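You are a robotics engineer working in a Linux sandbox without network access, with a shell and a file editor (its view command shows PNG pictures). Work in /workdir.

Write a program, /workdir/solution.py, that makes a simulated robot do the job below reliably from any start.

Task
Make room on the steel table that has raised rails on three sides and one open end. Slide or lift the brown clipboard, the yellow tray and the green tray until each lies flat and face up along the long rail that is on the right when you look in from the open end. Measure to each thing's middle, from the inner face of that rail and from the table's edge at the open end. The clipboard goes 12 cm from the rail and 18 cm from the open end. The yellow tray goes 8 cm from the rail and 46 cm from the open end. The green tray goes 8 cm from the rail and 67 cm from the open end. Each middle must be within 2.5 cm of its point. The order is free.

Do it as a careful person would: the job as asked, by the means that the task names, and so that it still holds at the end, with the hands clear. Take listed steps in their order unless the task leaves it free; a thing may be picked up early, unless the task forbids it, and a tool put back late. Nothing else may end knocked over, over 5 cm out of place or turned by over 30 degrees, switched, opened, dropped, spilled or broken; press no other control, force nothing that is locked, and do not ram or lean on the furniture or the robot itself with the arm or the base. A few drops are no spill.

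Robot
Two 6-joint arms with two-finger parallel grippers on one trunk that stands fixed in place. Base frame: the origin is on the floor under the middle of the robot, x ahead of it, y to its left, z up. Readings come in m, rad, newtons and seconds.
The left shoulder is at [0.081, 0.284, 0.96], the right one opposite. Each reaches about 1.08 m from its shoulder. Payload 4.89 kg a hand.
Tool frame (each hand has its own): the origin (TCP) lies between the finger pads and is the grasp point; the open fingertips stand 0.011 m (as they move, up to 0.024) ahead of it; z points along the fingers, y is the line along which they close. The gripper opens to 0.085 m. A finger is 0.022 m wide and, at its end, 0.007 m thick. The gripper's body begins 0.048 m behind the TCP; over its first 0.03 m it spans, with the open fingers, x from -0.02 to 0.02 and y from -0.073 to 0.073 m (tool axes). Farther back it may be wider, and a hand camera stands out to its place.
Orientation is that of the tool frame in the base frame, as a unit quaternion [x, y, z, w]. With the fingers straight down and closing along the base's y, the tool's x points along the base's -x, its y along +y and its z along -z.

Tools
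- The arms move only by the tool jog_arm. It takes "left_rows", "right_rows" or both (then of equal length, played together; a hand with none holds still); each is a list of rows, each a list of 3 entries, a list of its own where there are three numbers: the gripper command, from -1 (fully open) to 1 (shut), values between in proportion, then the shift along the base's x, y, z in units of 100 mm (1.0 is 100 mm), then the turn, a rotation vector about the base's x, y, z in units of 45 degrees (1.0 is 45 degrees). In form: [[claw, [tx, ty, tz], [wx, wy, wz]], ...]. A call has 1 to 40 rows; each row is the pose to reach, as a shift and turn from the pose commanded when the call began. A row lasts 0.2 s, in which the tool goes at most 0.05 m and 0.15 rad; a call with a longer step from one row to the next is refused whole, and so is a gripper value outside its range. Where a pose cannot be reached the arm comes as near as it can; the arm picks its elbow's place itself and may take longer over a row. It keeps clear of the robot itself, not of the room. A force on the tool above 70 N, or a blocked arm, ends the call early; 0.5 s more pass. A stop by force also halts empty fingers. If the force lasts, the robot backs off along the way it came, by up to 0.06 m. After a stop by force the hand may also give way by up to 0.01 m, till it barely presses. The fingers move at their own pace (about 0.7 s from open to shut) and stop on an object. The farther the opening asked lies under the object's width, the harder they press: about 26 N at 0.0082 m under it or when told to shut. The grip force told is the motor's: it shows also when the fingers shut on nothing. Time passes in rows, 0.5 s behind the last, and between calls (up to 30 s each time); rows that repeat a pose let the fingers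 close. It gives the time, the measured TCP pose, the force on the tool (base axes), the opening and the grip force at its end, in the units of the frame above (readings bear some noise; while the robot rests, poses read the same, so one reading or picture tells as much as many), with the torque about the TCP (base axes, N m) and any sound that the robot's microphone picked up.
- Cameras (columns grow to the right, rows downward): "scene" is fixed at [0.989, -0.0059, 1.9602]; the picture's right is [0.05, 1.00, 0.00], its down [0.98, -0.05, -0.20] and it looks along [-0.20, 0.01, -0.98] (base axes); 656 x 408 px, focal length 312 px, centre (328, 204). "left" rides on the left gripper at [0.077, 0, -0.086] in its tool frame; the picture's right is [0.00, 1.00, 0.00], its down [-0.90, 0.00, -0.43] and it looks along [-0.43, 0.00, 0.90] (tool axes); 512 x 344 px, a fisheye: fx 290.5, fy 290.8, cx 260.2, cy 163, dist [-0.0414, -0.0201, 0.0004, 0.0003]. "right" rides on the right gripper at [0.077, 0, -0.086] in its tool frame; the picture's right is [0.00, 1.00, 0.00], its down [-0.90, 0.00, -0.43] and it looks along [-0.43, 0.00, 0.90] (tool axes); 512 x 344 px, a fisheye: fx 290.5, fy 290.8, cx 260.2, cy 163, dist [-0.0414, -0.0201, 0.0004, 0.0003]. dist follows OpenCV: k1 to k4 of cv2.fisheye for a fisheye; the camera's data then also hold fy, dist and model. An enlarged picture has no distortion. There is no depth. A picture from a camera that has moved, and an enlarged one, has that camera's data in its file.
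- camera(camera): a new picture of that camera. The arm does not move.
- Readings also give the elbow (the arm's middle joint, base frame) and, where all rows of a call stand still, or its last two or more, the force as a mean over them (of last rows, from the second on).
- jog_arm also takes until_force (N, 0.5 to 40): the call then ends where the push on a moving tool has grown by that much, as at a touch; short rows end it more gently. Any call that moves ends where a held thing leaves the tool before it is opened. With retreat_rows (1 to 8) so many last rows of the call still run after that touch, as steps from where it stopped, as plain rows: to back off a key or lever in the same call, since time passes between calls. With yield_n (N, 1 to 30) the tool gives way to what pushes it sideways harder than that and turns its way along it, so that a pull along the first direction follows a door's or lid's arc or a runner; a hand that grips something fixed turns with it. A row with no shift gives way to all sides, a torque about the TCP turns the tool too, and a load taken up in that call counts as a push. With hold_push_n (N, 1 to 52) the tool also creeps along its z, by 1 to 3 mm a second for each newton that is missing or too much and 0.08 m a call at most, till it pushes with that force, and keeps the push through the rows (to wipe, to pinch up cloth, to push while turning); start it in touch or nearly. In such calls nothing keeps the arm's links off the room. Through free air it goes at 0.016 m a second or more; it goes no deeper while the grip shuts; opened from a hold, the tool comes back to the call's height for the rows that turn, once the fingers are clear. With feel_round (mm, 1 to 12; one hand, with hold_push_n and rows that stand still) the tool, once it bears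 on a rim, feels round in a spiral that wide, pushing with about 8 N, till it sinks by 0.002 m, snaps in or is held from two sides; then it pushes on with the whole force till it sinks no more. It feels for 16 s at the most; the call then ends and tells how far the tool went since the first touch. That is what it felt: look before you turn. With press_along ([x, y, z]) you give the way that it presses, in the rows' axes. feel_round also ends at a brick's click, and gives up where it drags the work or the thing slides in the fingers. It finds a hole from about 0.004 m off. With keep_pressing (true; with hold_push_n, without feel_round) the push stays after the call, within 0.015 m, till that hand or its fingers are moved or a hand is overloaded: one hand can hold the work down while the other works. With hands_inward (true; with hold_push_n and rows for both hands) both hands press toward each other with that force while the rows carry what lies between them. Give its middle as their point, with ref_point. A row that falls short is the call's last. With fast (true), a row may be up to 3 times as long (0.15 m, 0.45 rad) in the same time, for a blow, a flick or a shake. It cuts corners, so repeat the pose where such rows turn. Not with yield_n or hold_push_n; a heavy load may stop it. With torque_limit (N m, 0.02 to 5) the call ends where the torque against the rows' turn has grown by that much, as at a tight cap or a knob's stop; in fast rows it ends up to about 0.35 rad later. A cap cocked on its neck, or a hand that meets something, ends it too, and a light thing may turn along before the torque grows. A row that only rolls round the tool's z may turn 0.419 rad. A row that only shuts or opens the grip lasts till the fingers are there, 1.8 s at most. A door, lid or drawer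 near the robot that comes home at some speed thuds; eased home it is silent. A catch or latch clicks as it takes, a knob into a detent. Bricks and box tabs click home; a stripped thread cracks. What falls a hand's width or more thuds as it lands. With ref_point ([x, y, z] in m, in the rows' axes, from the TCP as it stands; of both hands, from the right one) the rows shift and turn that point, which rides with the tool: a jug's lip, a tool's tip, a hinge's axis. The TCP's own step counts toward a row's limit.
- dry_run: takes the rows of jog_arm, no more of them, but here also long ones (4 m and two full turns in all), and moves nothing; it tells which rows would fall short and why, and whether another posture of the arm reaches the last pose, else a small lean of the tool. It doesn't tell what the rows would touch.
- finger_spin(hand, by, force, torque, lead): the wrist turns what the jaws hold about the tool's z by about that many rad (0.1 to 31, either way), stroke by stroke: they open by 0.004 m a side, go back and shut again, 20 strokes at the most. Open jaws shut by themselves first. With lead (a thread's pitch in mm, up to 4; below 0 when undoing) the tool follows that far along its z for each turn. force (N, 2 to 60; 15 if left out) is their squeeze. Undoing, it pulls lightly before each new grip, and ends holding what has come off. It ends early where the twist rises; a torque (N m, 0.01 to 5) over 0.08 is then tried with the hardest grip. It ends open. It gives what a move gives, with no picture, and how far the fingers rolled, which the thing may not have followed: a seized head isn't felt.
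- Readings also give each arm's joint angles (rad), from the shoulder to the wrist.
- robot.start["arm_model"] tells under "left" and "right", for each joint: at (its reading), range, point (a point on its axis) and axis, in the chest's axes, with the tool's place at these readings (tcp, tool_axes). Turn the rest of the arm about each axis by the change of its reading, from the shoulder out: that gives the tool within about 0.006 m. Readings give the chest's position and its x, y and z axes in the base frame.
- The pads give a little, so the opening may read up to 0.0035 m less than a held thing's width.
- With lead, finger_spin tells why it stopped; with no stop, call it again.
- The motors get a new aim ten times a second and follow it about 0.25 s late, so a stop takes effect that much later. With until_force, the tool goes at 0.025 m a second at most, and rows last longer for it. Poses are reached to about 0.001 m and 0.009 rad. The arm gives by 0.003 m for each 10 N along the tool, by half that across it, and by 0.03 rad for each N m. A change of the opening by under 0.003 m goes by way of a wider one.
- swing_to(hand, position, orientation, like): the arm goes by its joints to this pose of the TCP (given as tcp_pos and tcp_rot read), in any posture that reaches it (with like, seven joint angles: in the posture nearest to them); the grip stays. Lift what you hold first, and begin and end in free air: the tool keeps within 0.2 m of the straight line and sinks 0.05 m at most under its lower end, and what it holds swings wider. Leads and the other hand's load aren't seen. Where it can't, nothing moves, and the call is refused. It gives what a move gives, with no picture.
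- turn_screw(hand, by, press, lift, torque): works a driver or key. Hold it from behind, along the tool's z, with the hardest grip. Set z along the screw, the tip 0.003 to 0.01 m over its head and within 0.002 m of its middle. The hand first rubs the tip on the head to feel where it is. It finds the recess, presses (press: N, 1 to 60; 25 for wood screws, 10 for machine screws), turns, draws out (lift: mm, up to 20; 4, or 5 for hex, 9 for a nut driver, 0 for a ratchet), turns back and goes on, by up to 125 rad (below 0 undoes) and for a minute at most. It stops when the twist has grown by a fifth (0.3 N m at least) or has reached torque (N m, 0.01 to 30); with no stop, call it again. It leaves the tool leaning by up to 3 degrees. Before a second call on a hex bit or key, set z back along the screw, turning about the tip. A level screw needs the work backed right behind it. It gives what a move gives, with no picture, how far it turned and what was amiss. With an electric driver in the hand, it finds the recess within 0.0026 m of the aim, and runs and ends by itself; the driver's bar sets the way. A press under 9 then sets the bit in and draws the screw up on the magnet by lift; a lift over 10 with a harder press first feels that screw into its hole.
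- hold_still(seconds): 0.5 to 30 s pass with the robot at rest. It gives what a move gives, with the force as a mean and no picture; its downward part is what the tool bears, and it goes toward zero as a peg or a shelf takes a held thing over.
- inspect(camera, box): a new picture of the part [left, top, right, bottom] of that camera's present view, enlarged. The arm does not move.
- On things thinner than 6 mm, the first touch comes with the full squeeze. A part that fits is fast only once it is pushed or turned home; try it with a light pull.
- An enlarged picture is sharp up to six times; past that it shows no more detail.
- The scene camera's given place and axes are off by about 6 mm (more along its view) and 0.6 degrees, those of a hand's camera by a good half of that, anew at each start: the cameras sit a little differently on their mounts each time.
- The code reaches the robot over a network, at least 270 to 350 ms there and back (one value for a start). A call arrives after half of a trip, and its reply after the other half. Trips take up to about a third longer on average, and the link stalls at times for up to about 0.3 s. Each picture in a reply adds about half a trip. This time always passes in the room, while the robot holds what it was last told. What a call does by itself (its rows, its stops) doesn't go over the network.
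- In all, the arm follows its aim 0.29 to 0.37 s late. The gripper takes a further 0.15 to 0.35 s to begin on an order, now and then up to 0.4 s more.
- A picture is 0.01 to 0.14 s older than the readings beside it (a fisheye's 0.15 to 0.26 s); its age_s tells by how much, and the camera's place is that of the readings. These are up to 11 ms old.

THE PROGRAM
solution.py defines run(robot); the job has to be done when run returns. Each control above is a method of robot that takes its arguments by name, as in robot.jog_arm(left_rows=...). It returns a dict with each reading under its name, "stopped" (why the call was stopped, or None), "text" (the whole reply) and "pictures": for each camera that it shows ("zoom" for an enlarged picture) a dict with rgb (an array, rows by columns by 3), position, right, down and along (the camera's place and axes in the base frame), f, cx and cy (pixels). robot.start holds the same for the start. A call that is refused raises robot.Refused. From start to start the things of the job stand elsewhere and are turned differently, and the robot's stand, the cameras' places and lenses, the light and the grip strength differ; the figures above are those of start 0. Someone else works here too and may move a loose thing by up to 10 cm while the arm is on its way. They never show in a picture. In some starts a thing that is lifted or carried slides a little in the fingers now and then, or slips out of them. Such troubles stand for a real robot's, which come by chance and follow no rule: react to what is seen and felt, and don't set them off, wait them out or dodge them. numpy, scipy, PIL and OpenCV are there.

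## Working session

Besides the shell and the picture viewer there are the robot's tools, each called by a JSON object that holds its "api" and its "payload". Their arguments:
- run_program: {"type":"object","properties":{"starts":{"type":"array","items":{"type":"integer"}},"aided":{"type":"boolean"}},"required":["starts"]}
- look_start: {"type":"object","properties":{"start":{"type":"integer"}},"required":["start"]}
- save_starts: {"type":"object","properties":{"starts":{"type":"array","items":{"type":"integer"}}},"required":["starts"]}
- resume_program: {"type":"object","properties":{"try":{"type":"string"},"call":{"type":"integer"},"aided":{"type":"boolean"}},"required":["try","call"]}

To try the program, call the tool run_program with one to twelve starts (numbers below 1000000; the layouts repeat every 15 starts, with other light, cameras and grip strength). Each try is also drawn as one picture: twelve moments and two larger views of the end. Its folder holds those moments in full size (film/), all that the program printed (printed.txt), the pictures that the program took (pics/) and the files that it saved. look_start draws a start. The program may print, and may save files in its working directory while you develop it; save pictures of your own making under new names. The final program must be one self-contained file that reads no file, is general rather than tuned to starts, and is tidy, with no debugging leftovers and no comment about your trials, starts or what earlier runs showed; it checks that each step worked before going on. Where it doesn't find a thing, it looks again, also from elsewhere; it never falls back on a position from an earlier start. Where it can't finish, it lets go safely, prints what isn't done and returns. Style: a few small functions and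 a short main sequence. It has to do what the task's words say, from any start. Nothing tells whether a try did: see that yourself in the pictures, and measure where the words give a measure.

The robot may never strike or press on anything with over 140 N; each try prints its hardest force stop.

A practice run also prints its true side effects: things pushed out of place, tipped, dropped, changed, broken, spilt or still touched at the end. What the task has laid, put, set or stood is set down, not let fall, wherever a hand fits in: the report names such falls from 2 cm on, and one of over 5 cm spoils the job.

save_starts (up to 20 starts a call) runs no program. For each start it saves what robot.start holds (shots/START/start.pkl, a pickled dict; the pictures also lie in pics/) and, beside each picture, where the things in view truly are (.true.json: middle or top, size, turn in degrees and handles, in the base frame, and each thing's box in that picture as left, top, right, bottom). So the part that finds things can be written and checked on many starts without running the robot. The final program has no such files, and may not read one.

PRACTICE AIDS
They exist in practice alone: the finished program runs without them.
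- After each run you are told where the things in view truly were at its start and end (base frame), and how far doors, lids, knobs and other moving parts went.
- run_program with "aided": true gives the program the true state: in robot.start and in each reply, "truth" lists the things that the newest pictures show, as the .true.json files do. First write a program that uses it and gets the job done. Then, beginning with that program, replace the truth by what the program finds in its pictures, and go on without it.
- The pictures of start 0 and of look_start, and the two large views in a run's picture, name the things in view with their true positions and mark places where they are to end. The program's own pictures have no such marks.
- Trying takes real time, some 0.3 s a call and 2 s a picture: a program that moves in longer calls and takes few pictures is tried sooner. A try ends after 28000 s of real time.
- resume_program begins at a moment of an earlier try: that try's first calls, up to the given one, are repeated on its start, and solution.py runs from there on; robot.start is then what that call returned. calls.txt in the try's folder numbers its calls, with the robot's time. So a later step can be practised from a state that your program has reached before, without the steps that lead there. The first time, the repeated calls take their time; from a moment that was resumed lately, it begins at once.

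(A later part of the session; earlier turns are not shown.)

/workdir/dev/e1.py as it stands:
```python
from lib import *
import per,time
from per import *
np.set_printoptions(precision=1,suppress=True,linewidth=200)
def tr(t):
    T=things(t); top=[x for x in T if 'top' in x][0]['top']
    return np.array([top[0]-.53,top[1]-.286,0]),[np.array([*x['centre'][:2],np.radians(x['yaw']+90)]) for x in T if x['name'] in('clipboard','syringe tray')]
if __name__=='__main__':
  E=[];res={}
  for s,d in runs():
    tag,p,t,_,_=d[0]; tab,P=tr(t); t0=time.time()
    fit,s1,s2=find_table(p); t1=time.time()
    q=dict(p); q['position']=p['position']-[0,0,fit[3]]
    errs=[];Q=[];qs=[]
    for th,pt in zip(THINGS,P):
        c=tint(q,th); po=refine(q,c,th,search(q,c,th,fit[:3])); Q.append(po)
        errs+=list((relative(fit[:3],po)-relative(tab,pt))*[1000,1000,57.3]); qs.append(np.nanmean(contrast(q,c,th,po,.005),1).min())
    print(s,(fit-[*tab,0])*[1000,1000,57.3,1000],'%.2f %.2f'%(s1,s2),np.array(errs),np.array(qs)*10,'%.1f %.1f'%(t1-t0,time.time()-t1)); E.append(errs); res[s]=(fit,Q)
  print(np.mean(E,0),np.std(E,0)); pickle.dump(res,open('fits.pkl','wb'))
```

```bash
cd /workdir; cat solution.py | sed -n 1,420p
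```

```text
"""Slides the clipboard and the two trays to their places along the table's right rail.

A pose is (x, y, yaw). The table's frame has its origin where the right rail's inner face meets the
open end, and its x along that rail. A box is the half sizes and the pose of a rectangle.
"""
from collections import namedtuple
from functools import partial
from itertools import product

import cv2
import numpy as np
from scipy.optimize import minimize
from scipy.signal import find_peaks
from scipy.spatial.transform import Rotation

TABLE_Z, TABLE_LENGTH, TABLE_WIDTH = 0.78, 1.086, 0.572
RAIL_HEIGHT, RAIL_THICKNESS = 0.10, 0.014
RAILS = [((0.6, 0.1), (0.6, -0.1, 0)), ((0.6, 0.1), (0.6, TABLE_WIDTH + 0.1, 0)),
         ((0.1, 0.6), (TABLE_LENGTH + 0.1, 0.3, 0))]

# The colour shows over the width `rim` from the edge; hue (degrees) and chroma are of (log R/G, log G/B).
Thing = namedtuple("Thing", "name half height rim hue hue_span chroma goal")
CLIPBOARD = Thing("clipboard", (0.160, 0.114), 0.003, 0.012, 45, 25, 0.30, (0.18, 0.12, 0))
YELLOW = Thing("yellow tray", (0.088, 0.071), 0.020, 0.071, 12, 22, 0.55, (0.46, 0.08, 0))
GREEN = Thing("green tray", (0.088, 0.071), 0.020, 0.071, -55, 45, 0.20, (0.67, 0.08, 0))
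CYLINDER = Thing("measuring cylinder", (0.025, 0.025), 0.010, 0.030, -152, 24, 0.28, None)
THINGS = (CLIPBOARD, YELLOW, GREEN)
# One round of looking and moving for each tolerance; it widens so that measuring noise is not chased.
TOLERANCES, YAW_TOLERANCE, OFF_RAIL = np.linspace(0.010, 0.018, 13), np.radians(6), (0, 0.003, 0)

SHOULDERS = {"left": (0.06, 0.42, 0.96), "right": (0.06, -0.42, 0.96)}
WRIST_TO_TCP, WRIST_LINK, WRIST_OFFSET = 0.242, 0.1, 0.134
PARKING = {"left": (0.5, 0.64, 1.12), "right": (0.5, -0.52, 1.12)}
LOOKOUTS = {"left": (0.32, 0.12, 1.3), "right": (0.32, -0.02, 1.3)}
HAND_HALF, FINGERS_HALF = (0.135, 0.085), (0.018, 0.024)
FULL_OPENING, PRESS_OPENING, PINCH_OPENING = 0.085, 0.07, 0.03
GRIP_Z, CLEAR_Z, HOVER = TABLE_Z + 0.028, TABLE_Z + 0.15, 0.16
DOWN, LEANS = Rotation.from_quat([0, 1, 0, 0]), np.radians([0, 15, 30, 40])
ANY_YAW, ANY_SCALE = np.radians(np.arange(-90, 90, 3)), (0.97, 1, 1.03)
CORNERS = np.array([(1, 1), (1, -1), (-1, -1), (-1, 1)])
FAST, SLOW = 0.045, 0.012

View = namedtuple("View", "camera picture table scale poses clutter")
Move = namedtuple("Move", "thing side grip lean route")


class Trouble(Exception):
    """A step did not work out."""


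def require(condition, complaint):
    if not condition:
        raise Trouble(complaint)


# ---------------------------------------------------------------- geometry

def place(pose, points):
    """Points given in the frame `pose`, in the frame that the pose is given in."""
    pose, points = np.asarray(pose, float), np.asarray(points, float)
    cos, sin, x, y = np.cos(pose[..., 2]), np.sin(pose[..., 2]), points[..., 0], points[..., 1]
    return np.stack([pose[..., 0] + cos * x - sin * y, pose[..., 1] + sin * x + cos * y], -1)


def compose(frame, pose):
    return np.concatenate([place(frame, pose), np.add(frame, pose)[..., 2:]], -1)


def inverse(pose):
    return compose(np.multiply(pose, (0, 0, -1)), np.multiply(pose, (-1, -1, 0)))


def distance(a, b):
    return np.linalg.norm(np.subtract(a, b)[..., :2], axis=-1)


def grid(x_range, y_range, cell):
    return np.stack(np.meshgrid(np.arange(*x_range, cell), np.arange(*y_range, cell), indexing="ij"), -1)


def depth_inside(half, pose, points):
    """How far the points lie inside the box; negative outside."""
    return np.min(half - np.abs(place(inverse(pose), points)), -1)


def inside_rails(table, points):
    """How far the points lie from the nearer long rail; negative beyond it."""
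    return TABLE_WIDTH / 2 - np.abs(place(inverse(table), points)[..., 1] - TABLE_WIDTH / 2)


def clearance(half, poses, boxes):
    """The gap between a rectangle at each of the poses and the nearest box; negative where they overlap."""
    def gap(half, pose, other_half, other_pose):
        corners = place(compose(inverse(pose), other_pose)[..., None, :], CORNERS * other_half)
        return np.max(np.maximum(corners.min(-2), -corners.max(-2)) - half, -1)
    return np.min([np.maximum(gap(half, poses, *box), gap(*box, half, poses)) for box in boxes], 0)


def climb(score, start, steps):
    """The nearest maximum of `score`."""
    simplex = np.vstack([np.zeros(len(steps)), np.eye(len(steps))])
    best = minimize(lambda d: -score([start + d * steps])[0], simplex[0], method="Nelder-Mead",
                    options=dict(initial_simplex=simplex, xatol=0.02, fatol=1))
    return start + best.x * steps


# ---------------------------------------------------------------- pictures

def project(picture, xy, height):
    """Pixels of the points at `height` over the table."""
    z = np.broadcast_to(TABLE_Z + height, xy.shape[:-1])
    rays = np.concatenate([xy, z[..., None]], -1) - picture["position"]
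    x, y, depth = (rays @ picture[axis] for axis in ("right", "down", "along"))
    if picture.get("model") == "fisheye":
        radius = np.hypot(x, y) + 1e-9
        angle = np.minimum(np.arctan2(radius, depth), 1.4)
        scale = angle * np.polyval([*picture["dist"][::-1], 1], angle ** 2) / radius
    else:
        scale = 1 / np.maximum(depth, 1e-3)
    return np.stack([picture["cx"] + picture["f"] * scale * x,
                     picture["cy"] + picture.get("fy", picture["f"]) * scale * y], -1)


def sample(image, pixels):
    """The image's values at these pixels; NaN outside it."""
    rows = pixels.reshape(-1, *pixels.shape[-2:]).astype(np.float32)
    return cv2.remap(image, rows, None, cv2.INTER_LINEAR, borderValue=np.nan).reshape(pixels.shape[:-1])


def shoot(robot, camera):
    return robot.camera(camera=camera)["pictures"][camera]


def enlarge(robot, camera, whole, half, pose):
    """A close picture of a box on the table; `whole` is a picture of the camera's present view."""
    pixels = np.clip(project(whole, place(pose, CORNERS * half), 0.03), 0, whole["rgb"].shape[1::-1])
    return robot.inspect(camera=camera, box=[int(v) for v in (*pixels.min(0), *pixels.max(0))])["pictures"]["zoom"]


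def brightness(picture, blur):
    return cv2.GaussianBlur(np.log(picture["rgb"].mean(-1, dtype=np.float32) + 8), (0, 0), blur)


def tint(picture, thing):
    """How much each pixel has of the thing's colour, 0 to 1; NaN where it is dark and dull like the fingers."""
    rgb = cv2.GaussianBlur(picture["rgb"].astype(np.float32), (0, 0), 0.7)
    colour = -np.diff(np.log(rgb + 8))
    light = rgb.max(-1) / (np.median(rgb) + 1)
    colour -= np.median(colour[(light > 0.4) & (np.abs(colour + 0.06).max(-1) < 0.16)], axis=0)
    off_hue = np.abs(np.degrees(np.arctan2(colour[..., 0], colour[..., 1])) - thing.hue)
    strength = np.clip(np.linalg.norm(colour, axis=-1) / thing.chroma * 1.3 - 0.3, 0, 1)
    strength *= np.clip(3 - 3 * off_hue / thing.hue_span, 0, 1) * (rgb.min(-1) < 225)
    return np.where(light > np.where(strength > 0.4, 0.2, 0.4), strength, np.nan).astype(np.float32)


# ---------------------------------------------------------------- finding the things

def colour_probe(picture, thing, table):
    """A function for the tint at given points; NaN beyond the long rails, which mirror what lies beside them."""
    image = tint(picture, thing)

    def probe(points, height):
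        return np.where(inside_rails(table, points) > -0.008, sample(image, project(picture, points, height)), np.nan)
    return probe


def search(picture, thing, table, yaws, cell=0.004):
    """The pose on the table where the thing's coloured area fits best, and the share of it that shows."""
    size = cell * round((np.hypot(*thing.half) + 0.02) / cell)
    area = grid((-size - 0.1, TABLE_LENGTH + size), (-size, TABLE_WIDTH + size), cell)
    view = np.nan_to_num(colour_probe(picture, thing, table)(place(table, area), thing.height / 2) - 0.15)
    patch = grid((-size, size + cell / 2), (-size, size + cell / 2), cell)
    matches = []
    for yaw in yaws:
        depth = depth_inside(thing.half, (0, 0, yaw), patch)
        coloured = (depth > -0.005) & (depth < thing.rim)
        template = np.where(coloured, 1, -0.5 * (depth > -0.02) * (depth < thing.rim + 0.015)) / coloured.sum()
        _, share, _, (column, row) = cv2.minMaxLoc(cv2.matchTemplate(view, template.astype(np.float32), cv2.TM_CCORR))
        matches.append((compose(table, (*(area[row, column] + size), yaw)), share))
    return max(matches, key=lambda match: match[1])


def contrast(probe, eye, thing, fits):
    """How much the colour drops across each of the thing's sides, for nearby fits (x, y, yaw, scale)."""
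    normals = np.array([(1, 0), (-1, 0), (0, 1), (0, -1)])[:, None]
    points = (normals + np.linspace(-0.85, 0.85, 30)[:, None] * normals[..., ::-1]) * thing.half
    facing_away = ((place(inverse(fits[0][:3]), eye) - points) * normals).sum(-1) < 0
    fits = np.array(fits)[:, None, None]
    inner, near, far, outer = (probe(place(fits, points * fits[..., 3:] + step * normals), thing.height * facing_away)
                               for step in (-0.004, -0.0015, 0.0015, 0.004))
    return np.nan_to_num(inner + near - far - outer).mean(-1) / 2


def outline(picture, thing, table, yaws, least, scales=ANY_SCALE):
    """The thing's exact pose; None unless a long and a short side show clearly, and a third if the yaw is open."""
    sides = partial(contrast, colour_probe(picture, thing, table), picture["position"], thing)

    def score(fits):
        return sides(fits).sum(1) - 40 * (np.array(fits)[:, 3] - 1) ** 2
    shifts, rough = np.arange(-0.021, 0.022, 0.003), search(picture, thing, table, yaws)[0]
    trials = np.append(rough, 0) + list(product(shifts, shifts, np.radians([-2, 0, 2]), scales))
    fit = climb(score, trials[np.argmax(score(trials))], (0.002, 0.002, 0.01, np.ptp(scales) / 6))
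    faint, clear = np.sort(sides([fit]).reshape(2, 2)).T
    return fit[:3] if clear.min() > least and (len(yaws) == 1 or faint.max() > least / 2) else None


def close_up(robot, camera, whole, thing, pose):
    return enlarge(robot, camera, whole, np.hypot(*thing.half) + 0.06, pose * (1, 1, 0))


# ---------------------------------------------------------------- finding the table

def rail_score(picture, fits):
    """How well the long rails' edges show in the picture for each fit (x, y, yaw, scale), 0 to 1."""
    edges = np.array([(x, y, z) for out, z in ((0, 0), (0, RAIL_HEIGHT), (RAIL_THICKNESS, RAIL_HEIGHT))
                      for y in (-out, TABLE_WIDTH + out) for x in np.linspace(0.1, TABLE_LENGTH - 0.1, 30)])
    fits, slopes = fits[:, None], np.gradient(brightness(picture, 0.5))
    a, b = (project(picture, place(fits, points), points[..., 2])
            for points in (edges * fits[..., 3:], edges * fits[..., 3:] + (0.002, 0, 0)))
    way = (b - a) / (np.linalg.norm(b - a, axis=-1, keepdims=True) + 1e-9)
    across = np.abs(sample(slopes[1], a) * way[..., 1] - sample(slopes[0], a) * way[..., 0])
    return np.nan_to_num(across / (across + 0.02), nan=0.45).mean(-1)


def find_rails(picture):
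    """The table's pose, except for its place lengthwise, and its apparent scale."""
    fit = (0.28, -0.25, 0, 1)
    for spans, steps, softness in (((0.35, 0.16, 0.03), (0.004, 0.008, 0.015), 1e-6),
                                   ((0.03, 0.024, 0.036), (0.002, 0.004, 0.006), 0.01)):
        offsets = list(product([0], *(np.arange(-a, a + b / 2, b) for a, b in zip(spans, steps))))
        trials = np.add((*fit[:3], 1), offsets)
        scores = np.concatenate([rail_score(picture, part) for part in np.array_split(trials, 10)])
        fit = np.average(trials, 0, np.exp((scores - scores.max()) / softness))
    require(scores.max() > 0.55, "the rails do not show")
    return fit[:3], fit[3]


def open_edge(picture, table, poses, cell=0.001):
    """How far along `table` the last clear crosswise edge before the bare steel lies."""
    area = grid((-0.18, 0.22), (0.015, TABLE_WIDTH - 0.015), cell)
    points = place(table, area)
    view = sample(brightness(picture, 0.8), project(picture, points, 0))
    slope = np.abs(cv2.blur(np.gradient(view, axis=0), (21, 3)))
    bare = np.isfinite(slope)
    for thing, pose in poses.items():
        bare &= depth_inside(thing.half, pose, points) < -0.018
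    profile = np.where(bare, slope / (slope + 0.004), 0).sum(1) / (bare.sum(1) + 30)
    peaks, _ = find_peaks(profile, height=0.5, prominence=0.08)
    require(len(peaks), "the table's open end does not show")
    last = peaks[peaks > peaks[-1] - 0.012 / cell]
    return area[last[profile[last] > 0.8 * profile[last].max()][-1], 0, 0] - 0.002


def look(robot, camera):
    """The table as this camera sees it, and what lies on it, in the table's frame."""
    whole = shoot(robot, camera)
    table, scale = find_rails(whole)
    poses = {}
    for thing in THINGS:
        close = close_up(robot, camera, whole, thing, search(whole, thing, table, ANY_YAW)[0])
        poses[thing] = outline(close, thing, table, ANY_YAW, least=0.3)
        require(poses[thing] is not None, f"the {thing.name} does not show")
    end = enlarge(robot, camera, whole, (0.2, 0.33), compose(table, (0.02, TABLE_WIDTH / 2, 0)))
    table = compose(table, (open_edge(end, table, poses), 0, 0))
    poses = {thing: compose(inverse(table), pose) / (scale, scale, 1) for thing, pose in poses.items()}
    foot, share = search(whole, CYLINDER, table, [0])
    clutter = [((0.05, 0.05), compose(inverse(table), foot))] if share > 0.1 else []
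    return View(camera, whole, table, scale, poses, clutter)


def as_seen(view, pose):
    """A pose on the table in the base frame, as the view's camera has it."""
    return compose(view.table, pose * (view.scale, view.scale, 1))


# ---------------------------------------------------------------- planning

def misplaced(view, tolerance):
    return [thing for thing, pose in view.poses.items()
            if distance(pose, thing.goal) > tolerance or abs(pose[2]) > YAW_TOLERANCE]


def neighbours(view, thing):
    return [(other.half, pose) for other, pose in view.poses.items() if other is not thing]


def plan_route(view, thing, aside):
    """Poses along a free way with one bend to the thing's goal, or aside from all goals; None if there is none."""
    start, goal = view.poses[thing], np.add(thing.goal, OFF_RAIL)
    spots = [(start + goal)[:2] / 2, *grid((0.18, 0.9), (0.1, TABLE_WIDTH - 0.08), 0.025).reshape(-1, 2)]
    bends = np.array([(*spot, yaw) for spot in spots for yaw in np.linspace(goal[2], start[2], 3)])
    if aside:
        goal = bends = bends[clearance(thing.half, bends, [(other.half, other.goal) for other in THINGS]) > 0.03]
    routes = np.concatenate([np.linspace(start, bends, 19, axis=1), np.linspace(bends, goal, 19, axis=1)], 1)
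    room = clearance(thing.half, routes, RAILS + view.clutter + neighbours(view, thing))
    length = np.linalg.norm(np.diff(routes, axis=1) * (1, 1, 0.6), axis=-1).sum(1)
    cost = length + 20 * np.maximum(0.025 - room, 0).mean(1)
    cost[room.min(1) < min(room[0, 0], 0.002) - 0.002] = np.inf
    return routes[np.argmin(cost)] if np.isfinite(cost.min()) else None


def grips(thing):
    """Hand poses in the thing's frame: on the clipboard's middle, or astride a tray's wall near a corner."""
    for quarter, wall in product((0, 1, -1, 2), (1, -1)):
        x, y = thing.half[::-1] if quarter % 2 else thing.half
        spot = (0, 0) if thing is CLIPBOARD else (0.028 - x, wall * (y - 0.002))
        yield tuple(compose((0, 0, quarter * np.pi / 2), (*spot, 0)))


def tool_pose(pose, lean, back):
    """The TCP's position and rotation at a hand pose, leaning and drawn back along the fingers."""
    rotation = Rotation.from_rotvec(pose * (0, 0, 1)) * Rotation.from_rotvec((0, -lean, 0)) * DOWN
    return pose * (1, 1, 0) + (0, 0, GRIP_Z) - rotation.apply((0, 0, back)), rotation


def wrist(side, poses, lean, back):
    """Where the forearm ends at these hand poses: the place, its height and its distance from the shoulder."""
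    shoulder, (positions, rotations) = np.array(SHOULDERS[side]), tool_pose(poses, lean, back)
    fingers = rotations.apply((0, 0, 1))
    x, y, z = (positions - WRIST_TO_TCP * fingers - shoulder).T
    out = np.sqrt(np.maximum(x ** 2 + y ** 2 - WRIST_OFFSET ** 2, 0))
    heading = np.arctan2(y, x) + np.sign(shoulder[1]) * np.arctan2(WRIST_OFFSET, out)
    ahead = np.stack([np.cos(heading), np.sin(heading)], -1)
    tilt = np.arctan2((fingers[:, :2] * ahead).sum(1), -fingers[:, 2])
    out, z = out - WRIST_LINK * np.cos(tilt), z - WRIST_LINK * np.sin(tilt)
    return shoulder[:2] + out[:, None] * ahead, shoulder[2] + z, np.hypot(out, z)


def follow(view, thing, hand, side, lean):
    """How many of these hand poses in a row are clear and within reach, and how far each stretches the arm."""
    spots, heights, spans = wrist(side, compose(view.table, hand), lean, 0)
    spans = np.maximum(spans, wrist(side, compose(view.table, hand), lean, HOVER)[2])
    hand_clear = clearance(HAND_HALF, compose(hand, (-0.13 * np.sin(lean), 0, 0)), RAILS + view.clutter) > 0
    fingers_clear = clearance(FINGERS_HALF, hand, neighbours(view, thing)) > 0
    forearm_clear = np.maximum(heights - TABLE_Z - RAIL_HEIGHT, inside_rails(view.table, spots)) > 0.075
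    in_reach = (spans > 0.3) & (spans < 0.84) & (np.abs(hand[:, 2]) < 1.8)
    return np.cumprod(hand_clear & fingers_clear & forearm_clear & in_reach).sum(), spans


def moves_along(view, thing, route):
    """Each way to hold the thing, with as much of the route as the arm can follow, and a merit."""
    for grip, lean, side in product(grips(thing), LEANS, SHOULDERS):
        count, spans = follow(view, thing, compose(route, grip), side, lean)
        if count and np.abs(route[count - 1] - route[0]).max() > 0.008:
            merit = count - 10 * lean ** 2 - 200 * max(spans[:count].max() - 0.77, 0)
            yield Move(thing, side, grip, lean, route[:count]), merit


def repeats(move, tried):
    """How often the move's thing, and its very grip, have been tried twice over."""
    return sum(old.thing is move.thing for old in tried) // 2 + sum(old[:4] == move[:4] for old in tried) // 2


def plan(view, todo, tried):
    """The best move toward a goal or, where all are blocked, out of the way."""
    for aside in (False, True):
        routes = {thing: plan_route(view, thing, aside) for thing in todo}
        moves = [(move, merit - 6 * repeats(move, tried)) for thing, route in routes.items() if route is not None
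                 for move, merit in moves_along(view, thing, route)]
        if moves:
            return max(moves, key=lambda pair: pair[1])[0]
    raise Trouble("no thing has a free way within reach")


# ---------------------------------------------------------------- moving

class Hand:
    """One arm with its newest readings."""

    def __init__(self, robot, side):
        self.robot, self.side, self.readings, self.opening = robot, side, robot.start, FULL_OPENING

    def read(self, name):
        return np.array(self.readings[f"{self.side}_{name}"])

    def jog(self, shifts, turns, **options):
        """Plays these shifts and turns, lets the arm settle, and tells why it was stopped, if it was."""
        claw = 1 - 2 * self.opening / FULL_OPENING
        rows = [[claw, list(shift / 0.1), list(turn / (np.pi / 4))] for shift, turn in zip(shifts, turns)]
        self.readings = self.robot.jog_arm(**{f"{self.side}_rows": rows + 2 * rows[-1:]}, **options)
        return self.readings["stopped"]

    def grip(self, opening):
        self.opening = opening
        self.jog(np.zeros((3, 3)), np.zeros((3, 3)))

    def move(self, position, rotation, pace, **options):
        """Goes straight toward this TCP pose, easing in and out, by at most `pace` a row."""
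        shift = position - self.read("tcp_pos")
        turn = (rotation * Rotation.from_quat(self.read("tcp_rot")).inv()).as_rotvec()
        count = int(np.pi / 2 * max(np.linalg.norm(shift) / pace, np.linalg.norm(turn) / 0.14)) + 1
        shares = (1 - np.cos(np.linspace(0, np.pi, count + 1)[1:, None])) / 2
        return self.jog(shares * shift, shares * turn, **options)

    def travel(self, position, rotation, opening):
        """Goes to this TCP pose through free air."""
        self.opening = opening
        self.move(position, rotation, FAST)
        require(np.linalg.norm(position - self.read("tcp_pos")) < 0.01, f"the {self.side} hand did not get through")

    def draw_back(self, length):
        rotation = Rotation.from_quat(self.read("tcp_rot"))
        self.move(self.read("tcp_pos") - rotation.apply((0, 0, length)), rotation, SLOW)

    def park(self):
        """Lets go, rises above the rails and leaves the scene camera's view of the table."""
        if self.opening < PINCH_OPENING:
            self.grip(PINCH_OPENING)
        for _ in range(4):
            if self.read("tcp_pos")[2] < CLEAR_Z:
                self.draw_back(GRIP_Z + HOVER - self.read("tcp_pos")[2])
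        require(self.read("tcp_pos")[2] >= CLEAR_Z, f"the {self.side} hand does not come free")
        self.travel(PARKING[self.side], DOWN, FULL_OPENING)


def survey(robot, hands):
    """Looks with the scene camera and, where that fails, with each hand's camera from above the table."""
    for camera in ("scene", "scene", "left", "right", None):
        for hand in hands.values():
            hand.park()
```

{"api": "run_program", "payload": {"starts": [90000,90001,90002,90005,90006,90008,90011,90012,90013,105000,105003,105013]}}

```text
start 90000: the program ran to its end; ended at 189 s after 55 calls; force stops 0; side effects: none; picture: runs/023_start90000/film.png
truly, at the start (base frame, m): clipboard middle [0.51, 0.246, 0.789], turned -90.0 degrees; collecting table top [0.83, 0.155, 0.78], turned -90.0 degrees; syringe tray middle [0.771, 0.078, 0.79], turned -90.0 degrees; syringe tray middle [1.066, 0.207, 0.79], turned -90.0 degrees
truly, at the end (base frame, m): clipboard middle [0.481, -0.006, 0.789], turned -90.0 degrees; collecting table top [0.83, 0.155, 0.78], turned -90.0 degrees; syringe tray middle [0.759, -0.047, 0.79], turned -91.0 degrees; syringe tray middle [0.967, -0.048, 0.79], turned -90.0 degrees
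All three lie in place.

start 90001: the program ran to its end; ended at 225 s after 68 calls; force stops 0; side effects: none; picture: runs/023_start90001/film.png
truly, at the start (base frame, m): clipboard middle [0.597, 0.279, 0.789], turned -90.0 degrees; collecting table top [0.83, 0.155, 0.78], turned -90.0 degrees; syringe tray middle [0.796, 0.023, 0.79], turned -90.0 degrees; syringe tray middle [1.025, 0.189, 0.79], turned -90.0 degrees
truly, at the end (base frame, m): clipboard middle [0.483, -0.002, 0.789], turned -90.0 degrees; collecting table top [0.83, 0.155, 0.78], turned -90.0 degrees; syringe tray middle [0.765, -0.049, 0.79], turned -90.0 degrees; syringe tray middle [0.973, -0.046, 0.79], turned -90.0 degrees
Looking again: the clipboard has been moved.
All three lie in place.

start 90002: the program ran to its end; ended at 277 s after 82 calls; force stops 0; side effects: none; picture: runs/023_start90002/film.png
truly, at the start (base frame, m): clipboard middle [0.382, 0.168, 0.789], turned -90.0 degrees; collecting table top [0.78, 0.105, 0.78], turned -90.0 degrees; syringe tray middle [0.72, 0.089, 0.79], turned -90.0 degrees; syringe tray middle [0.91, 0.306, 0.79], turned -90.0 degrees
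truly, at the end (base frame, m): clipboard middle [0.434, -0.056, 0.789], turned -90.0 degrees; collecting table top [0.78, 0.105, 0.78], turned -90.0 degrees; syringe tray middle [0.712, -0.097, 0.79], turned -90.0 degrees; syringe tray middle [0.92, -0.098, 0.79], turned -90.0 degrees
Looking again: the clipboard is not where it was.
All three lie in place.

start 90005: the program ran to its end; ended at 187 s after 56 calls; force stops 0; side effects: none; picture: runs/023_start90005/film.png
truly, at the start (base frame, m): clipboard middle [0.47, 0.324, 0.789], turned -90.0 degrees; collecting table top [0.83, 0.155, 0.78], turned -90.0 degrees; syringe tray middle [0.754, 0.091, 0.79], turned -90.0 degrees; syringe tray middle [0.901, 0.283, 0.79], turned -90.0 degrees
truly, at the end (base frame, m): clipboard middle [0.487, -0.004, 0.789], turned -90.0 degrees; collecting table top [0.83, 0.155, 0.78], turned -90.0 degrees; syringe tray middle [0.765, -0.044, 0.79], turned -90.0 degrees; syringe tray middle [0.969, -0.042, 0.79], turned -90.0 degrees
All three lie in place.

start 90006: the program ran to its end; ended at 232 s after 68 calls; force stops 0; side effects: none; picture: runs/023_start90006/film.png
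truly, at the start (base frame, m): clipboard middle [0.43, 0.225, 0.789], turned -90.0 degrees; collecting table top [0.78, 0.055, 0.78], turned -90.0 degrees; syringe tray middle [0.742, -0.002, 0.79], turned -90.0 degrees; syringe tray middle [1.005, 0.172, 0.79], turned -90.0 degrees
truly, at the end (base frame, m): clipboard middle [0.435, -0.104, 0.789], turned -90.0 degrees; collecting table top [0.78, 0.055, 0.78], turned -90.0 degrees; syringe tray middle [0.714, -0.145, 0.79], turned -89.0 degrees; syringe tray middle [0.923, -0.145, 0.79], turned -90.0 degrees
Looking again: the clipboard has been moved.
All three lie in place.

start 90008: the program ran to its end; ended at 192 s after 56 calls; force stops 0; side effects: none; picture: runs/023_start90008/film.png
truly, at the start (base frame, m): clipboard middle [0.391, 0.159, 0.789], turned -90.0 degrees; collecting table top [0.78, 0.105, 0.78], turned -90.0 degrees; syringe tray middle [0.72, -0.022, 0.79], turned -90.0 degrees; syringe tray middle [0.948, 0.231, 0.79], turned -90.0 degrees
truly, at the end (base frame, m): clipboard middle [0.431, -0.058, 0.789], turned -89.0 degrees; collecting table top [0.78, 0.105, 0.78], turned -90.0 degrees; syringe tray middle [0.71, -0.099, 0.79], turned -90.0 degrees; syringe tray middle [0.921, -0.097, 0.79], turned -90.0 degrees
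All three lie in place.

start 90011: the program ran to its end; ended at 189 s after 56 calls; force stops 0; side effects: none; picture: runs/023_start90011/film.png
truly, at the start (base frame, m): clipboard middle [0.589, 0.244, 0.789], turned -90.0 degrees; collecting table top [0.78, 0.105, 0.78], turned -90.0 degrees; syringe tray middle [0.744, 0.013, 0.79], turned -90.0 degrees; syringe tray middle [0.981, 0.077, 0.79], turned -90.0 degrees
truly, at the end (base frame, m): clipboard middle [0.431, -0.052, 0.789], turned -90.0 degrees; collecting table top [0.78, 0.105, 0.78], turned -90.0 degrees; syringe tray middle [0.711, -0.091, 0.79], turned -90.0 degrees; syringe tray middle [0.918, -0.094, 0.79], turned -90.0 degrees
All three lie in place.

start 90012: the program ran to its end; ended at 237 s after 69 calls; force stops 0; side effects: none; picture: runs/023_start90012/film.png
truly, at the start (base frame, m): clipboard middle [0.385, 0.056, 0.789], turned -90.0 degrees; collecting table top [0.78, 0.105, 0.78], turned -90.0 degrees; syringe tray middle [0.734, -0.018, 0.79], turned -90.0 degrees; syringe tray middle [0.874, 0.15, 0.79], turned -90.0 degrees
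truly, at the end (base frame, m): clipboard middle [0.433, -0.054, 0.789], turned -90.0 degrees; collecting table top [0.78, 0.105, 0.78], turned -90.0 degrees; syringe tray middle [0.713, -0.096, 0.79], turned -90.0 degrees; syringe tray middle [0.922, -0.095, 0.79], turned -90.0 degrees
Looking again: the clipboard has been moved.
All three lie in place.

start 90013: the program ran to its end; ended at 241 s after 72 calls; force stops 0; side effects: none; picture: runs/023_start90013/film.png
truly, at the start (base frame, m): clipboard middle [0.567, -0.058, 0.789], turned -90.0 degrees; collecting table top [0.83, 0.105, 0.78], turned -90.0 degrees; syringe tray middle [0.833, -0.006, 0.79], turned -90.0 degrees; syringe tray middle [1.022, 0.113, 0.79], turned -90.0 degrees
truly, at the end (base frame, m): clipboard middle [0.488, -0.057, 0.789], turned -88.0 degrees; collecting table top [0.83, 0.105, 0.78], turned -90.0 degrees; syringe tray middle [0.766, -0.098, 0.79], turned -90.0 degrees; syringe tray middle [0.977, -0.103, 0.79], turned -90.0 degrees
Looking again: the yellow tray has been moved.
All three lie in place.

start 105000: the program ran to its end; ended at 289 s after 84 calls; force stops 0; side effects: none; picture: runs/023_start105000/film.png
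truly, at the start (base frame, m): clipboard middle [0.51, 0.246, 0.789], turned -90.0 degrees; collecting table top [0.83, 0.155, 0.78], turned -90.0 degrees; syringe tray middle [0.771, 0.078, 0.79], turned -90.0 degrees; syringe tray middle [1.066, 0.207, 0.79], turned -90.0 degrees
truly, at the end (base frame, m): clipboard middle [0.479, -0.004, 0.789], turned -90.0 degrees; collecting table top [0.83, 0.155, 0.78], turned -90.0 degrees; syringe tray middle [0.76, -0.047, 0.79], turned -90.0 degrees; syringe tray middle [0.967, -0.046, 0.79], turned -90.0 degrees
Looking again: the clipboard has been moved.
All three lie in place.

start 105003: the program ran to its end; ended at 194 s after 56 calls; force stops 0; side effects: none; picture: runs/023_start105003/film.png
truly, at the start (base frame, m): clipboard middle [0.452, 0.144, 0.789], turned -90.0 degrees; collecting table top [0.78, 0.055, 0.78], turned -90.0 degrees; syringe tray middle [0.782, -0.021, 0.79], turned -90.0 degrees; syringe tray middle [1.042, 0.042, 0.79], turned -90.0 degrees
truly, at the end (base frame, m): clipboard middle [0.43, -0.106, 0.789], turned -90.0 degrees; collecting table top [0.78, 0.055, 0.78], turned -90.0 degrees; syringe tray middle [0.707, -0.147, 0.79], turned -90.0 degrees; syringe tray middle [0.917, -0.147, 0.79], turned -90.0 degrees
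All three lie in place.

start 105013: the program ran to its end; ended at 966 s after 377 calls; force stops 0; side effects: none; picture: runs/023_start105013/film.png
truly, at the start (base frame, m): clipboard middle [0.567, -0.058, 0.789], turned -90.0 degrees; collecting table top [0.83, 0.105, 0.78], turned -90.0 degrees; syringe tray middle [0.833, -0.006, 0.79], turned -90.0 degrees; syringe tray middle [1.022, 0.113, 0.79], turned -90.0 degrees
truly, at the end (base frame, m): clipboard middle [0.482, -0.058, 0.789], turned -87.0 degrees; collecting table top [0.83, 0.105, 0.78], turned -90.0 degrees; syringe tray middle [0.761, -0.099, 0.79], turned -90.0 degrees; syringe tray middle [0.958, -0.101, 0.79], turned -91.0 degrees
ra: the table's open end does not show.
Looking with the left camera: the yellow tray does not show.
Looking with the right camera: the yellow tray does not show.
Looking again: no camera shows the table with all three things.
Looking with the scene camera: the table's open end does not show.
Looking with the scene camera: the table's open end does not show.
Looking with the left camera: the yellow tray does not show.
Looking with the right camera: the yellow tray does not show.
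Looking again: no camera shows the table with all three things.
Looking with the scene camera: the table's open end does not show.
Looking with the scene camera: the table's open end does not show.
Looking with the left camera: the yellow tray does not show.
Looking with the right camera: the yellow tray does not show.
Looking again: no camera shows the table with all three things.
Looking with the scene camera: the table's open end does not show.
Looking with the scene camera: the table's open end does not show.
Looking with the left camera: the yellow tray does not show.
Looking with the right camera: the yellow tray does not show.
Looking again: no camera shows the table with all three things.
Looking with the scene camera: the table's open end does not show.
Looking with the scene camera: the table's open end does not show.
Looking with the left camera: the yellow tray does not show.
Looking with the right camera: the yellow tray does not show.
Looking again: no camera shows the table with all three things.
Looking with the scene camera: the table's open end does not show.
Looking with the scene camera: the table's open end does not show.
Looking with the left camera: the yellow tray does not show.
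Looking with the right camera: the yellow tray does not show.
Looking again: no camera shows the table with all three things.
Looking with the scene camera: the table's open end does not show.
Looking with the scene camera: the table's open end does not show.
Looking with the left camera: the yellow tray does not show.
Looking with the right camera: the yellow tray does not show.
Looking again: no camera shows the table with all three things.
Looking with the scene camera: the table's open end does not show.
Looking with the scene camera: the table's open end does not show.
Looking with the left camera: the yellow tray does not show.
Looking with the right camera: the yellow tray does not show.
Looking again: no camera shows the table with all three things.
Not in place: green tray.
```

```bash
cd /workdir; sed -n 420,490p solution.py
```

```text
            hand.park()
        require(camera, "no camera shows the table with all three things")
        try:
            if camera in hands:
                hands[camera].travel(LOOKOUTS[camera], DOWN, FULL_OPENING)
            return look(robot, camera)
        except (Trouble, robot.Refused) as trouble:
            print(f"Looking with the {camera} camera: {trouble}.")


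def approach(robot, hand, view, move):
    """Brings the hand over its grip; gives the thing's pose as the hand's camera sees it."""
    thing, expected = move.thing, as_seen(view, move.route[0])
    opening = PRESS_OPENING if thing is CLIPBOARD else PINCH_OPENING
    hand.travel(*tool_pose(compose(expected, move.grip), move.lean, HOVER), opening)
    pose = outline(shoot(robot, hand.side), thing, view.table, [move.route[0, 2]], least=0.15)
    require(pose is not None and distance(pose, expected) < 0.05, f"the {thing.name} is not where it was")
    hand.travel(*tool_pose(compose(pose, move.grip), move.lean, HOVER), opening)
    return pose


def take_hold(hand, move, pose):
    """Sets the fingertips down on the thing and, if it is a tray, pinches its wall."""
    touched = hand.move(*tool_pose(compose(pose, move.grip), move.lean, -0.025), SLOW, until_force=4)
    require(touched and hand.read("tcp_pos")[2] < GRIP_Z + 0.005, f"the fingers missed the {move.thing.name}")
    if move.thing is not CLIPBOARD:
        hand.draw_back(0.004)
        hand.grip(0)
        require(0.001 < hand.read("gripper_width") < 0.006, f"the {move.thing.name}'s wall is not in the fingers")


def drift(robot, view, move):
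    """How the thing has shifted since the survey, as far as the scene camera can tell past the arm."""
    before, now = as_seen(view, move.route[0]), None
    if view.camera == "scene":
        close = close_up(robot, "scene", view.picture, move.thing, before)
        now = outline(close, move.thing, view.table, [move.route[0, 2]], least=0.5, scales=[view.scale])
    return np.zeros(3) if now is None else compose(inverse(before), now)


def slide(robot, hand, view, move):
    """Slides the thing along its route: the clipboard under the fingertips, a tray by its wall."""
    pose = approach(robot, hand, view, move)
    take_hold(hand, move, pose)
    held = compose(pose, drift(robot, view, move))
    require(distance(held, pose) < 0.02, f"the {move.thing.name} has been moved")
    table, tcp = compose(pose, inverse(move.route[0])), hand.read("tcp_pos") * (1, 1, 0)
    steps = compose(compose(table, move.route), compose(inverse(held), tcp)) - tcp
    options = dict(hold_push_n=8, press_along=[0, 0, -1]) if move.thing is CLIPBOARD else dict(until_force=10)
    stopped = hand.jog(steps * (1, 1, 0), steps * (0, 0, 1), **options)
    require(not stopped, f"the {move.thing.name}'s slide ended early")


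def run(robot):
    hands = {side: Hand(robot, side) for side in SHOULDERS}
    todo, tried = THINGS, []
    for tolerance in TOLERANCES:
        try:
            view = survey(robot, hands)
            todo = misplaced(view, tolerance)
            if not todo or tolerance == TOLERANCES[-1]:
                break
            move = plan(view, todo, tried)
            tried.append(move)
            slide(robot, hands[move.side], view, move)
        except (Trouble, robot.Refused) as trouble:
            print(f"Looking again: {trouble}.")
    print("Not in place: " + ", ".join(thing.name for thing in todo) + "." if todo else "All three lie in place.")
```

```bash
cd /workdir/runs/023_start105013; head -30 printed.txt; ls pics | head -120 | tr '\n' ' '; echo; head -110 calls.txt | cut -c1-140
```

```text
Looking with the scene camera: the table's open end does not show.
Looking with the scene camera: the table's open end does not show.
Looking with the scene camera: the table's open end does not show.
Looking with the scene camera: the table's open end does not show.
Looking with the scene camera: the table's open end does not show.
Looking with the scene camera: the table's open end does not show.
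Looking with the left camera: the yellow tray does not show.
Looking with the scene camera: the table's open end does not show.
Looking with the scene camera: the table's open end does not show.
Looking with the left camera: the yellow tray does not show.
Looking with the right camera: the yellow tray does not show.
Looking again: no camera shows the table with all three things.
Looking with the scene camera: the table's open end does not show.
Looking with the scene camera: the table's open end does not show.
Looking with the left camera: the yellow tray does not show.
Looking with the right camera: the yellow tray does not show.
Looking again: no camera shows the table with all three things.
Looking with the scene camera: the table's open end does not show.
Looking with the scene camera: the table's open end does not show.
Looking with the left camera: the yellow tray does not show.
Looking with the right camera: the yellow tray does not show.
Looking again: no camera shows the table with all three things.
Looking with the scene camera: the table's open end does not show.
Looking with the scene camera: the table's open end does not show.
Looking with the left camera: the yellow tray does not show.
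Looking with the right camera: the yellow tray does not show.
Looking again: no camera shows the table with all three things.
Looking with the scene camera: the table's open end does not show.
Looking with the scene camera: the table's open end does not show.
Looking with the left camera: the yellow tray does not show.
000_left.json 000_left.png 000_right.json 000_right.png 000_scene.json 000_scene.png 004_scene.json 004_scene.png 005_zoom.json 005_zoom.png 006_zoom.json 006_zoom.png 008_zoom.json 008_zoom.png 009_zoom.json 009_zoom.png 013_scene.json 013_scene.png 014_zoom.json 014_zoom.png 015_zoom.json 015_zoom.png 017_zoom.json 017_zoom.png 018_zoom.json 018_zoom.png 024_left.json 024_left.png 025_zoom.json 025_zoom.png 027_zoom.json 027_zoom.png 028_zoom.json 028_zoom.png 029_zoom.json 029_zoom.png 032_left.json 032_left.png 044_scene.json 044_scene.png 045_zoom.json 045_zoom.png 046_zoom.json 046_zoom.png 048_zoom.json 048_zoom.png 049_zoom.json 049_zoom.png 053_scene.json 053_scene.png 054_zoom.json 054_zoom.png 055_zoom.json 055_zoom.png 057_zoom.json 057_zoom.png 058_zoom.json 058_zoom.png 063_left.json 063_left.png 064_zoom.json 064_zoom.png 066_zoom.json 066_zoom.png 067_zoom.json 067_zoom.png 068_zoom.json 068_zoom.png 071_left.json 071_left.png 084_scene.json 084_scene.png 085_zoom.json 085_zoom.png 086_zoom.json 086_zoom.png 087_zoom.json 087_zoom.png 088_zoom.json 088_zoom.png 092_scene.json 092_scene.png 093_zoom.json 093_zoom.png 094_zoom.json 094_zoom.png 095_zoom.json 095_zoom.png 096_zoom.json 096_zoom.png 101_left.json 101_left.png 102_zoom.json 102_zoom.png 104_zoom.json 104_zoom.png 109_right.json 109_right.png 110_zoom.json 110_zoom.png 111_zoom.json 111_zoom.png 112_zoom.json 112_zoom.png 113_zoom.json 113_zoom.png 116_left.json 116_left.png 129_scene.json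 129_scene.png 130_zoom.json 130_zoom.png 131_zoom.json 131_zoom.png 132_zoom.json 132_zoom.png 133_zoom.json 133_zoom.png 136_scene.json 136_scene.png 
1 4.3 s jog_arm
2 8.1 s jog_arm
3 8.5 s camera
4 12.7 s inspect
5 14.3 s inspect
6 15.9 s inspect
7 17.2 s inspect
8 19.1 s jog_arm
9 20.7 s jog_arm
10 21.0 s camera
11 25.1 s inspect
12 26.9 s inspect
13 28.4 s inspect
14 29.6 s inspect
15 31.6 s jog_arm
16 33.2 s jog_arm
17 38.8 s jog_arm
18 39.2 s camera
19 44.1 s inspect
20 45.7 s inspect
21 47.3 s inspect
22 48.7 s inspect
23 56.5 s jog_arm
24 56.9 s camera
25 59.3 s jog_arm
26 67.7 s jog_arm
27 76.8 s jog_arm
28 78.4 s jog_arm
29 84.2 s jog_arm
30 90.9 s jog_arm
31 92.5 s jog_arm
32 93.0 s camera
33 97.0 s inspect
34 98.7 s inspect
35 100.3 s inspect
36 101.7 s inspect
37 103.5 s jog_arm
38 105.1 s jog_arm
39 105.4 s camera
40 109.5 s inspect
41 111.1 s inspect
42 112.7 s inspect
43 114.1 s inspect
44 116.0 s jog_arm
45 117.7 s jog_arm
46 123.3 s jog_arm
47 123.6 s camera
48 128.6 s inspect
49 130.2 s inspect
50 131.9 s inspect
51 133.5 s inspect
52 141.3 s jog_arm
53 141.7 s camera
54 144.1 s jog_arm
55 152.2 s jog_arm
56 153.9 s jog_arm
57 156.7 s jog_arm
58 165.7 s jog_arm
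59 168.1 s jog_arm
60 173.8 s jog_arm
61 180.2 s jog_arm
62 181.8 s jog_arm
63 182.2 s camera
64 186.1 s inspect
65 187.6 s inspect
66 189.1 s inspect
67 190.3 s inspect
68 192.2 s jog_arm
69 193.8 s jog_arm
70 194.2 s camera
71 198.3 s inspect
72 199.9 s inspect
73 201.4 s inspect
74 202.7 s inspect
75 204.7 s jog_arm
76 206.5 s jog_arm
77 212.1 s jog_arm
78 212.5 s camera
79 217.4 s inspect
80 218.8 s inspect
81 225.4 s jog_arm
82 227.0 s jog_arm
83 232.4 s jog_arm
84 232.7 s camera
85 237.7 s inspect
86 239.3 s inspect
87 240.7 s inspect
88 242.1 s inspect
89 249.3 s jog_arm
90 249.7 s camera
91 252.0 s jog_arm
92 260.0 s jog_arm
93 261.8 s jog_arm
94 264.4 s jog_arm
95 277.9 s jog_arm
96 280.5 s jog_arm
97 286.2 s jog_arm
98 293.1 s jog_arm
99 298.5 s jog_arm
100 298.9 s camera
101 303.0 s inspect
102 304.5 s inspect
103 306.1 s inspect
104 307.3 s inspect
105 309.3 s jog_arm
106 310.9 s jog_arm
107 311.3 s camera
108 315.1 s inspect
109 316.7 s inspect
110 318.2 s inspect
```

View /workdir/runs/023_start105013/film.png

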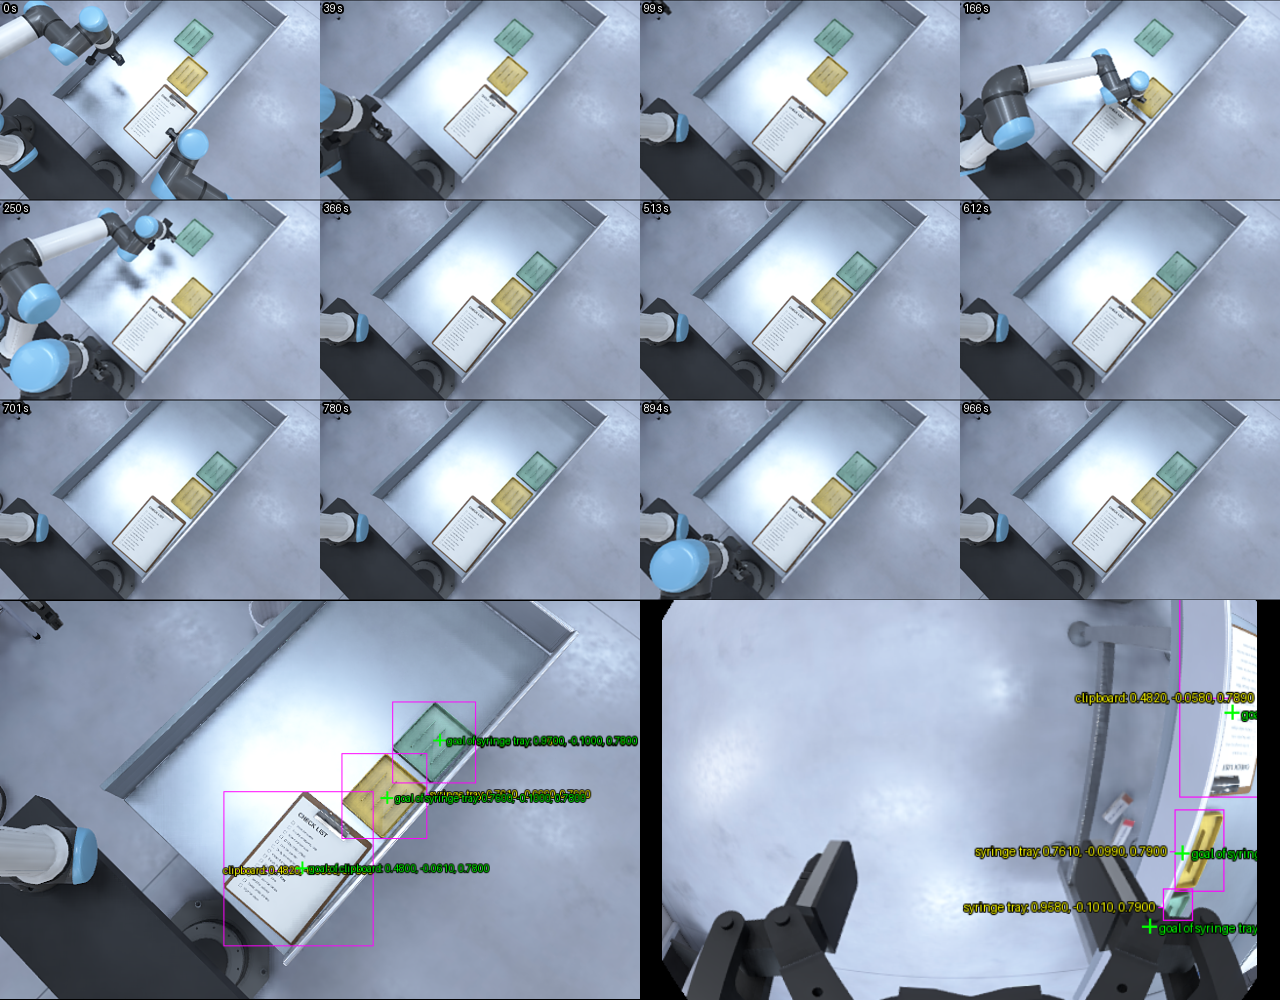

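```bash
cd /workdir/dev; cat t19.py; echo ------; cat t20.py; echo ------; cat mont.py; echo -----; cat mk.py
```

```text
"""Replay the surveys of a run from its pictures."""
import sol,sys,numpy as np,glob
from sol import *
from lib import loadpic
from multiprocessing import Pool
LOG=[]; sol.log=lambda *a:LOG.append(a)
np.set_printoptions(precision=3,suppress=True,linewidth=220)
class Fake:
    def __init__(s,pics): s.pics=list(pics)
    def camera(s,camera): return {'pictures':{camera:loadpic(s.pics.pop(0))}}
    def inspect(s,camera,box): return {'pictures':{'zoom':loadpic(s.pics.pop(0))}}
def one(f):
    LOG.clear()
    try: v=look(Fake(f),'scene'); r=(v.table,round(v.scale,3),*v.poses.values())
    except Exception as e: r=(repr(e),)
    return (f[0][-13:],f[-1][-12:],*r,*[l[1:] for l in LOG if l[0] in('rails','edge')])
if __name__=='__main__':
  for d in sys.argv[1:]:
    F=[x for x in sorted(glob.glob(f'/workdir/runs/{d}/pics/*.png')) if '/000_' not in x]; print('==',d)
    with Pool(2) as p:
        for r in p.map(one,[F[i:i+5] for i,f in enumerate(F) if 'scene' in f][:6]): print(str(r).replace('array','').replace('np.float64','').replace(',','').replace('  ',' '))
------
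"""Edge and pose errors over first and last surveys of whole runs."""
from t19 import *
import re
from e1 import tr
from lib import load
L=[tr(load(s)[1]) for s in range(15)]
def job(d):
    s=int(re.search(r'start(\d+)',d).group(1)); F=[x for x in sorted(glob.glob(d+'/pics/*.png')) if '/000_' not in x]
    I=[i for i,f in enumerate(F) if 'scene' in f and len(F[i+1:i+5])==4 and all('zoom' in g for g in F[i+1:i+5])]
    if not I: return None
    out=[]
    for i in (I[0],I[-1]):
        LOG.clear()
        try: v=look(Fake(F[i:i+5]),'scene')
        except Trouble: return None
        out.append((v,[l for l in LOG if l[0]=='edge'][0]))
    tab,P=L[s%15]; v=out[0][0]
    E=np.array([(v.poses[th]-compose(inverse(tab),p))*1000 for th,p in zip(THINGS,P)])[:,:2].T.ravel()
    return d[14:],E,(out[1][0].table-v.table)[:2]*1000,[(np.round((e[1]-e[1][-1])*1000)[-3:],e[2][-3:].round(2)) for _,e in out]
np.set_printoptions(precision=2,suppress=True,linewidth=220)
with Pool(2) as p: R=[r for r in p.map(job,sorted(sum([glob.glob(f'/workdir/runs/{a}_*') for a in sys.argv[1:]],[]))) if r]
for r in R:
    if np.abs(r[1]).max()>5.5 or np.abs(r[2]).max()>3 or any(len(e[0])>1 and e[0][-2]>-20 for e in r[3]): print(r[0],r[1].round(0),r[2].round(0),str(r[3]).replace('array','').replace(' ',''))
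E=np.array([r[1] for r in R]); print(len(E),E.mean(0),E.std(0),np.abs(E).max(0))
------
import sys,cv2,numpy as np
fs=sys.argv[2:]; n=int(sys.argv[1])
ims=[cv2.imread(f) for f in fs]
h=max(m.shape[0] for m in ims); w=max(m.shape[1] for m in ims)
W=np.zeros((h*((len(ims)+n-1)//n),w*n,3),np.uint8)
for i,m in enumerate(ims): W[i//n*h:i//n*h+m.shape[0], i%n*w:i%n*w+m.shape[1]]=m
cv2.imwrite('/workdir/pics/z.png',W)
-----
import sys,re
src=open('/workdir/dev/sol.py').read()
if len(sys.argv)>1 and sys.argv[1]=='clean':
    src=''.join(l for l in src.splitlines(True) if '# DEBUG' not in l)
else:
    src+='''

def log(*a):
    with open('log.txt','a') as f, np.printoptions(precision=4,suppress=True,linewidth=250): print(*a,file=f)
'''
    for extra in sys.argv[1:]: src+=open(extra).read()
open('/workdir/solution.py','w').write(src)
```

```bash
cd /workdir/dev; P=/workdir/runs/023_start105013/pics; python3 mont.py 2 $P/129_scene.png $P/133_zoom.png $P/101_left.png $P/104_zoom.png; python3 t19.py 023_start105013; grep -n "DEBUG" sol.py
```

```text
== 023_start105013
('004_scene.png' '009_zoom.png' 'Trouble("the table\'s open end does not show")' (([ 0.28 -0.167 -0.001 0.989]) (0.7086724825778028)) (([] dtype=float64) ([] dtype=float64)))
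('013_scene.png' '018_zoom.png' 'Trouble("the table\'s open end does not show")' (([ 0.28 -0.167 -0.001 0.989]) (0.7079711993127366)) (([] dtype=float64) ([] dtype=float64)))
('044_scene.png' '049_zoom.png' 'Trouble("the table\'s open end does not show")' (([ 0.28 -0.168 -0.   0.99 ]) (0.7135272514141888)) (([] dtype=float64) ([] dtype=float64)))
('053_scene.png' '058_zoom.png' 'Trouble("the table\'s open end does not show")' (([ 0.28 -0.168 0.   0.99 ]) (0.7149138415953721)) (([] dtype=float64) ([] dtype=float64)))
('084_scene.png' '088_zoom.png' 'Trouble("the table\'s open end does not show")' (([ 0.28 -0.168 -0.   0.991]) (0.7085271291468711)) (([] dtype=float64) ([] dtype=float64)))
('092_scene.png' '096_zoom.png' 'Trouble("the table\'s open end does not show")' (([ 0.28 -0.168 0.   0.991]) (0.7088770379536999)) (([] dtype=float64) ([] dtype=float64)))
203:    log("outline", thing.name, picture.get("model"), fit, sides([fit])[0])  # DEBUG
235:    log("rails", fit, scores.max())  # DEBUG
251:    log("edge", area[peaks, 0, 0], profile[peaks])  # DEBUG
271:    log("view", camera, table, scale, *poses.values(), compose(inverse(table), foot), share)  # DEBUG
385:        log("jog", self.side, self.readings["time_s"], self.read("tcp_pos"), self.read("ft_force"), self.read("gripper_width"), self.read("finger_force"), self.readings["stopped"])  # DEBUG
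462:    log("drift", None if now is None else now - before)  # DEBUG
468:    log("move", move.thing.name, move.side, move.grip, move.lean, len(move.route), move.route[0], move.route[min(18, len(move.route) - 1)], move.route[-1])  # DEBUG
```

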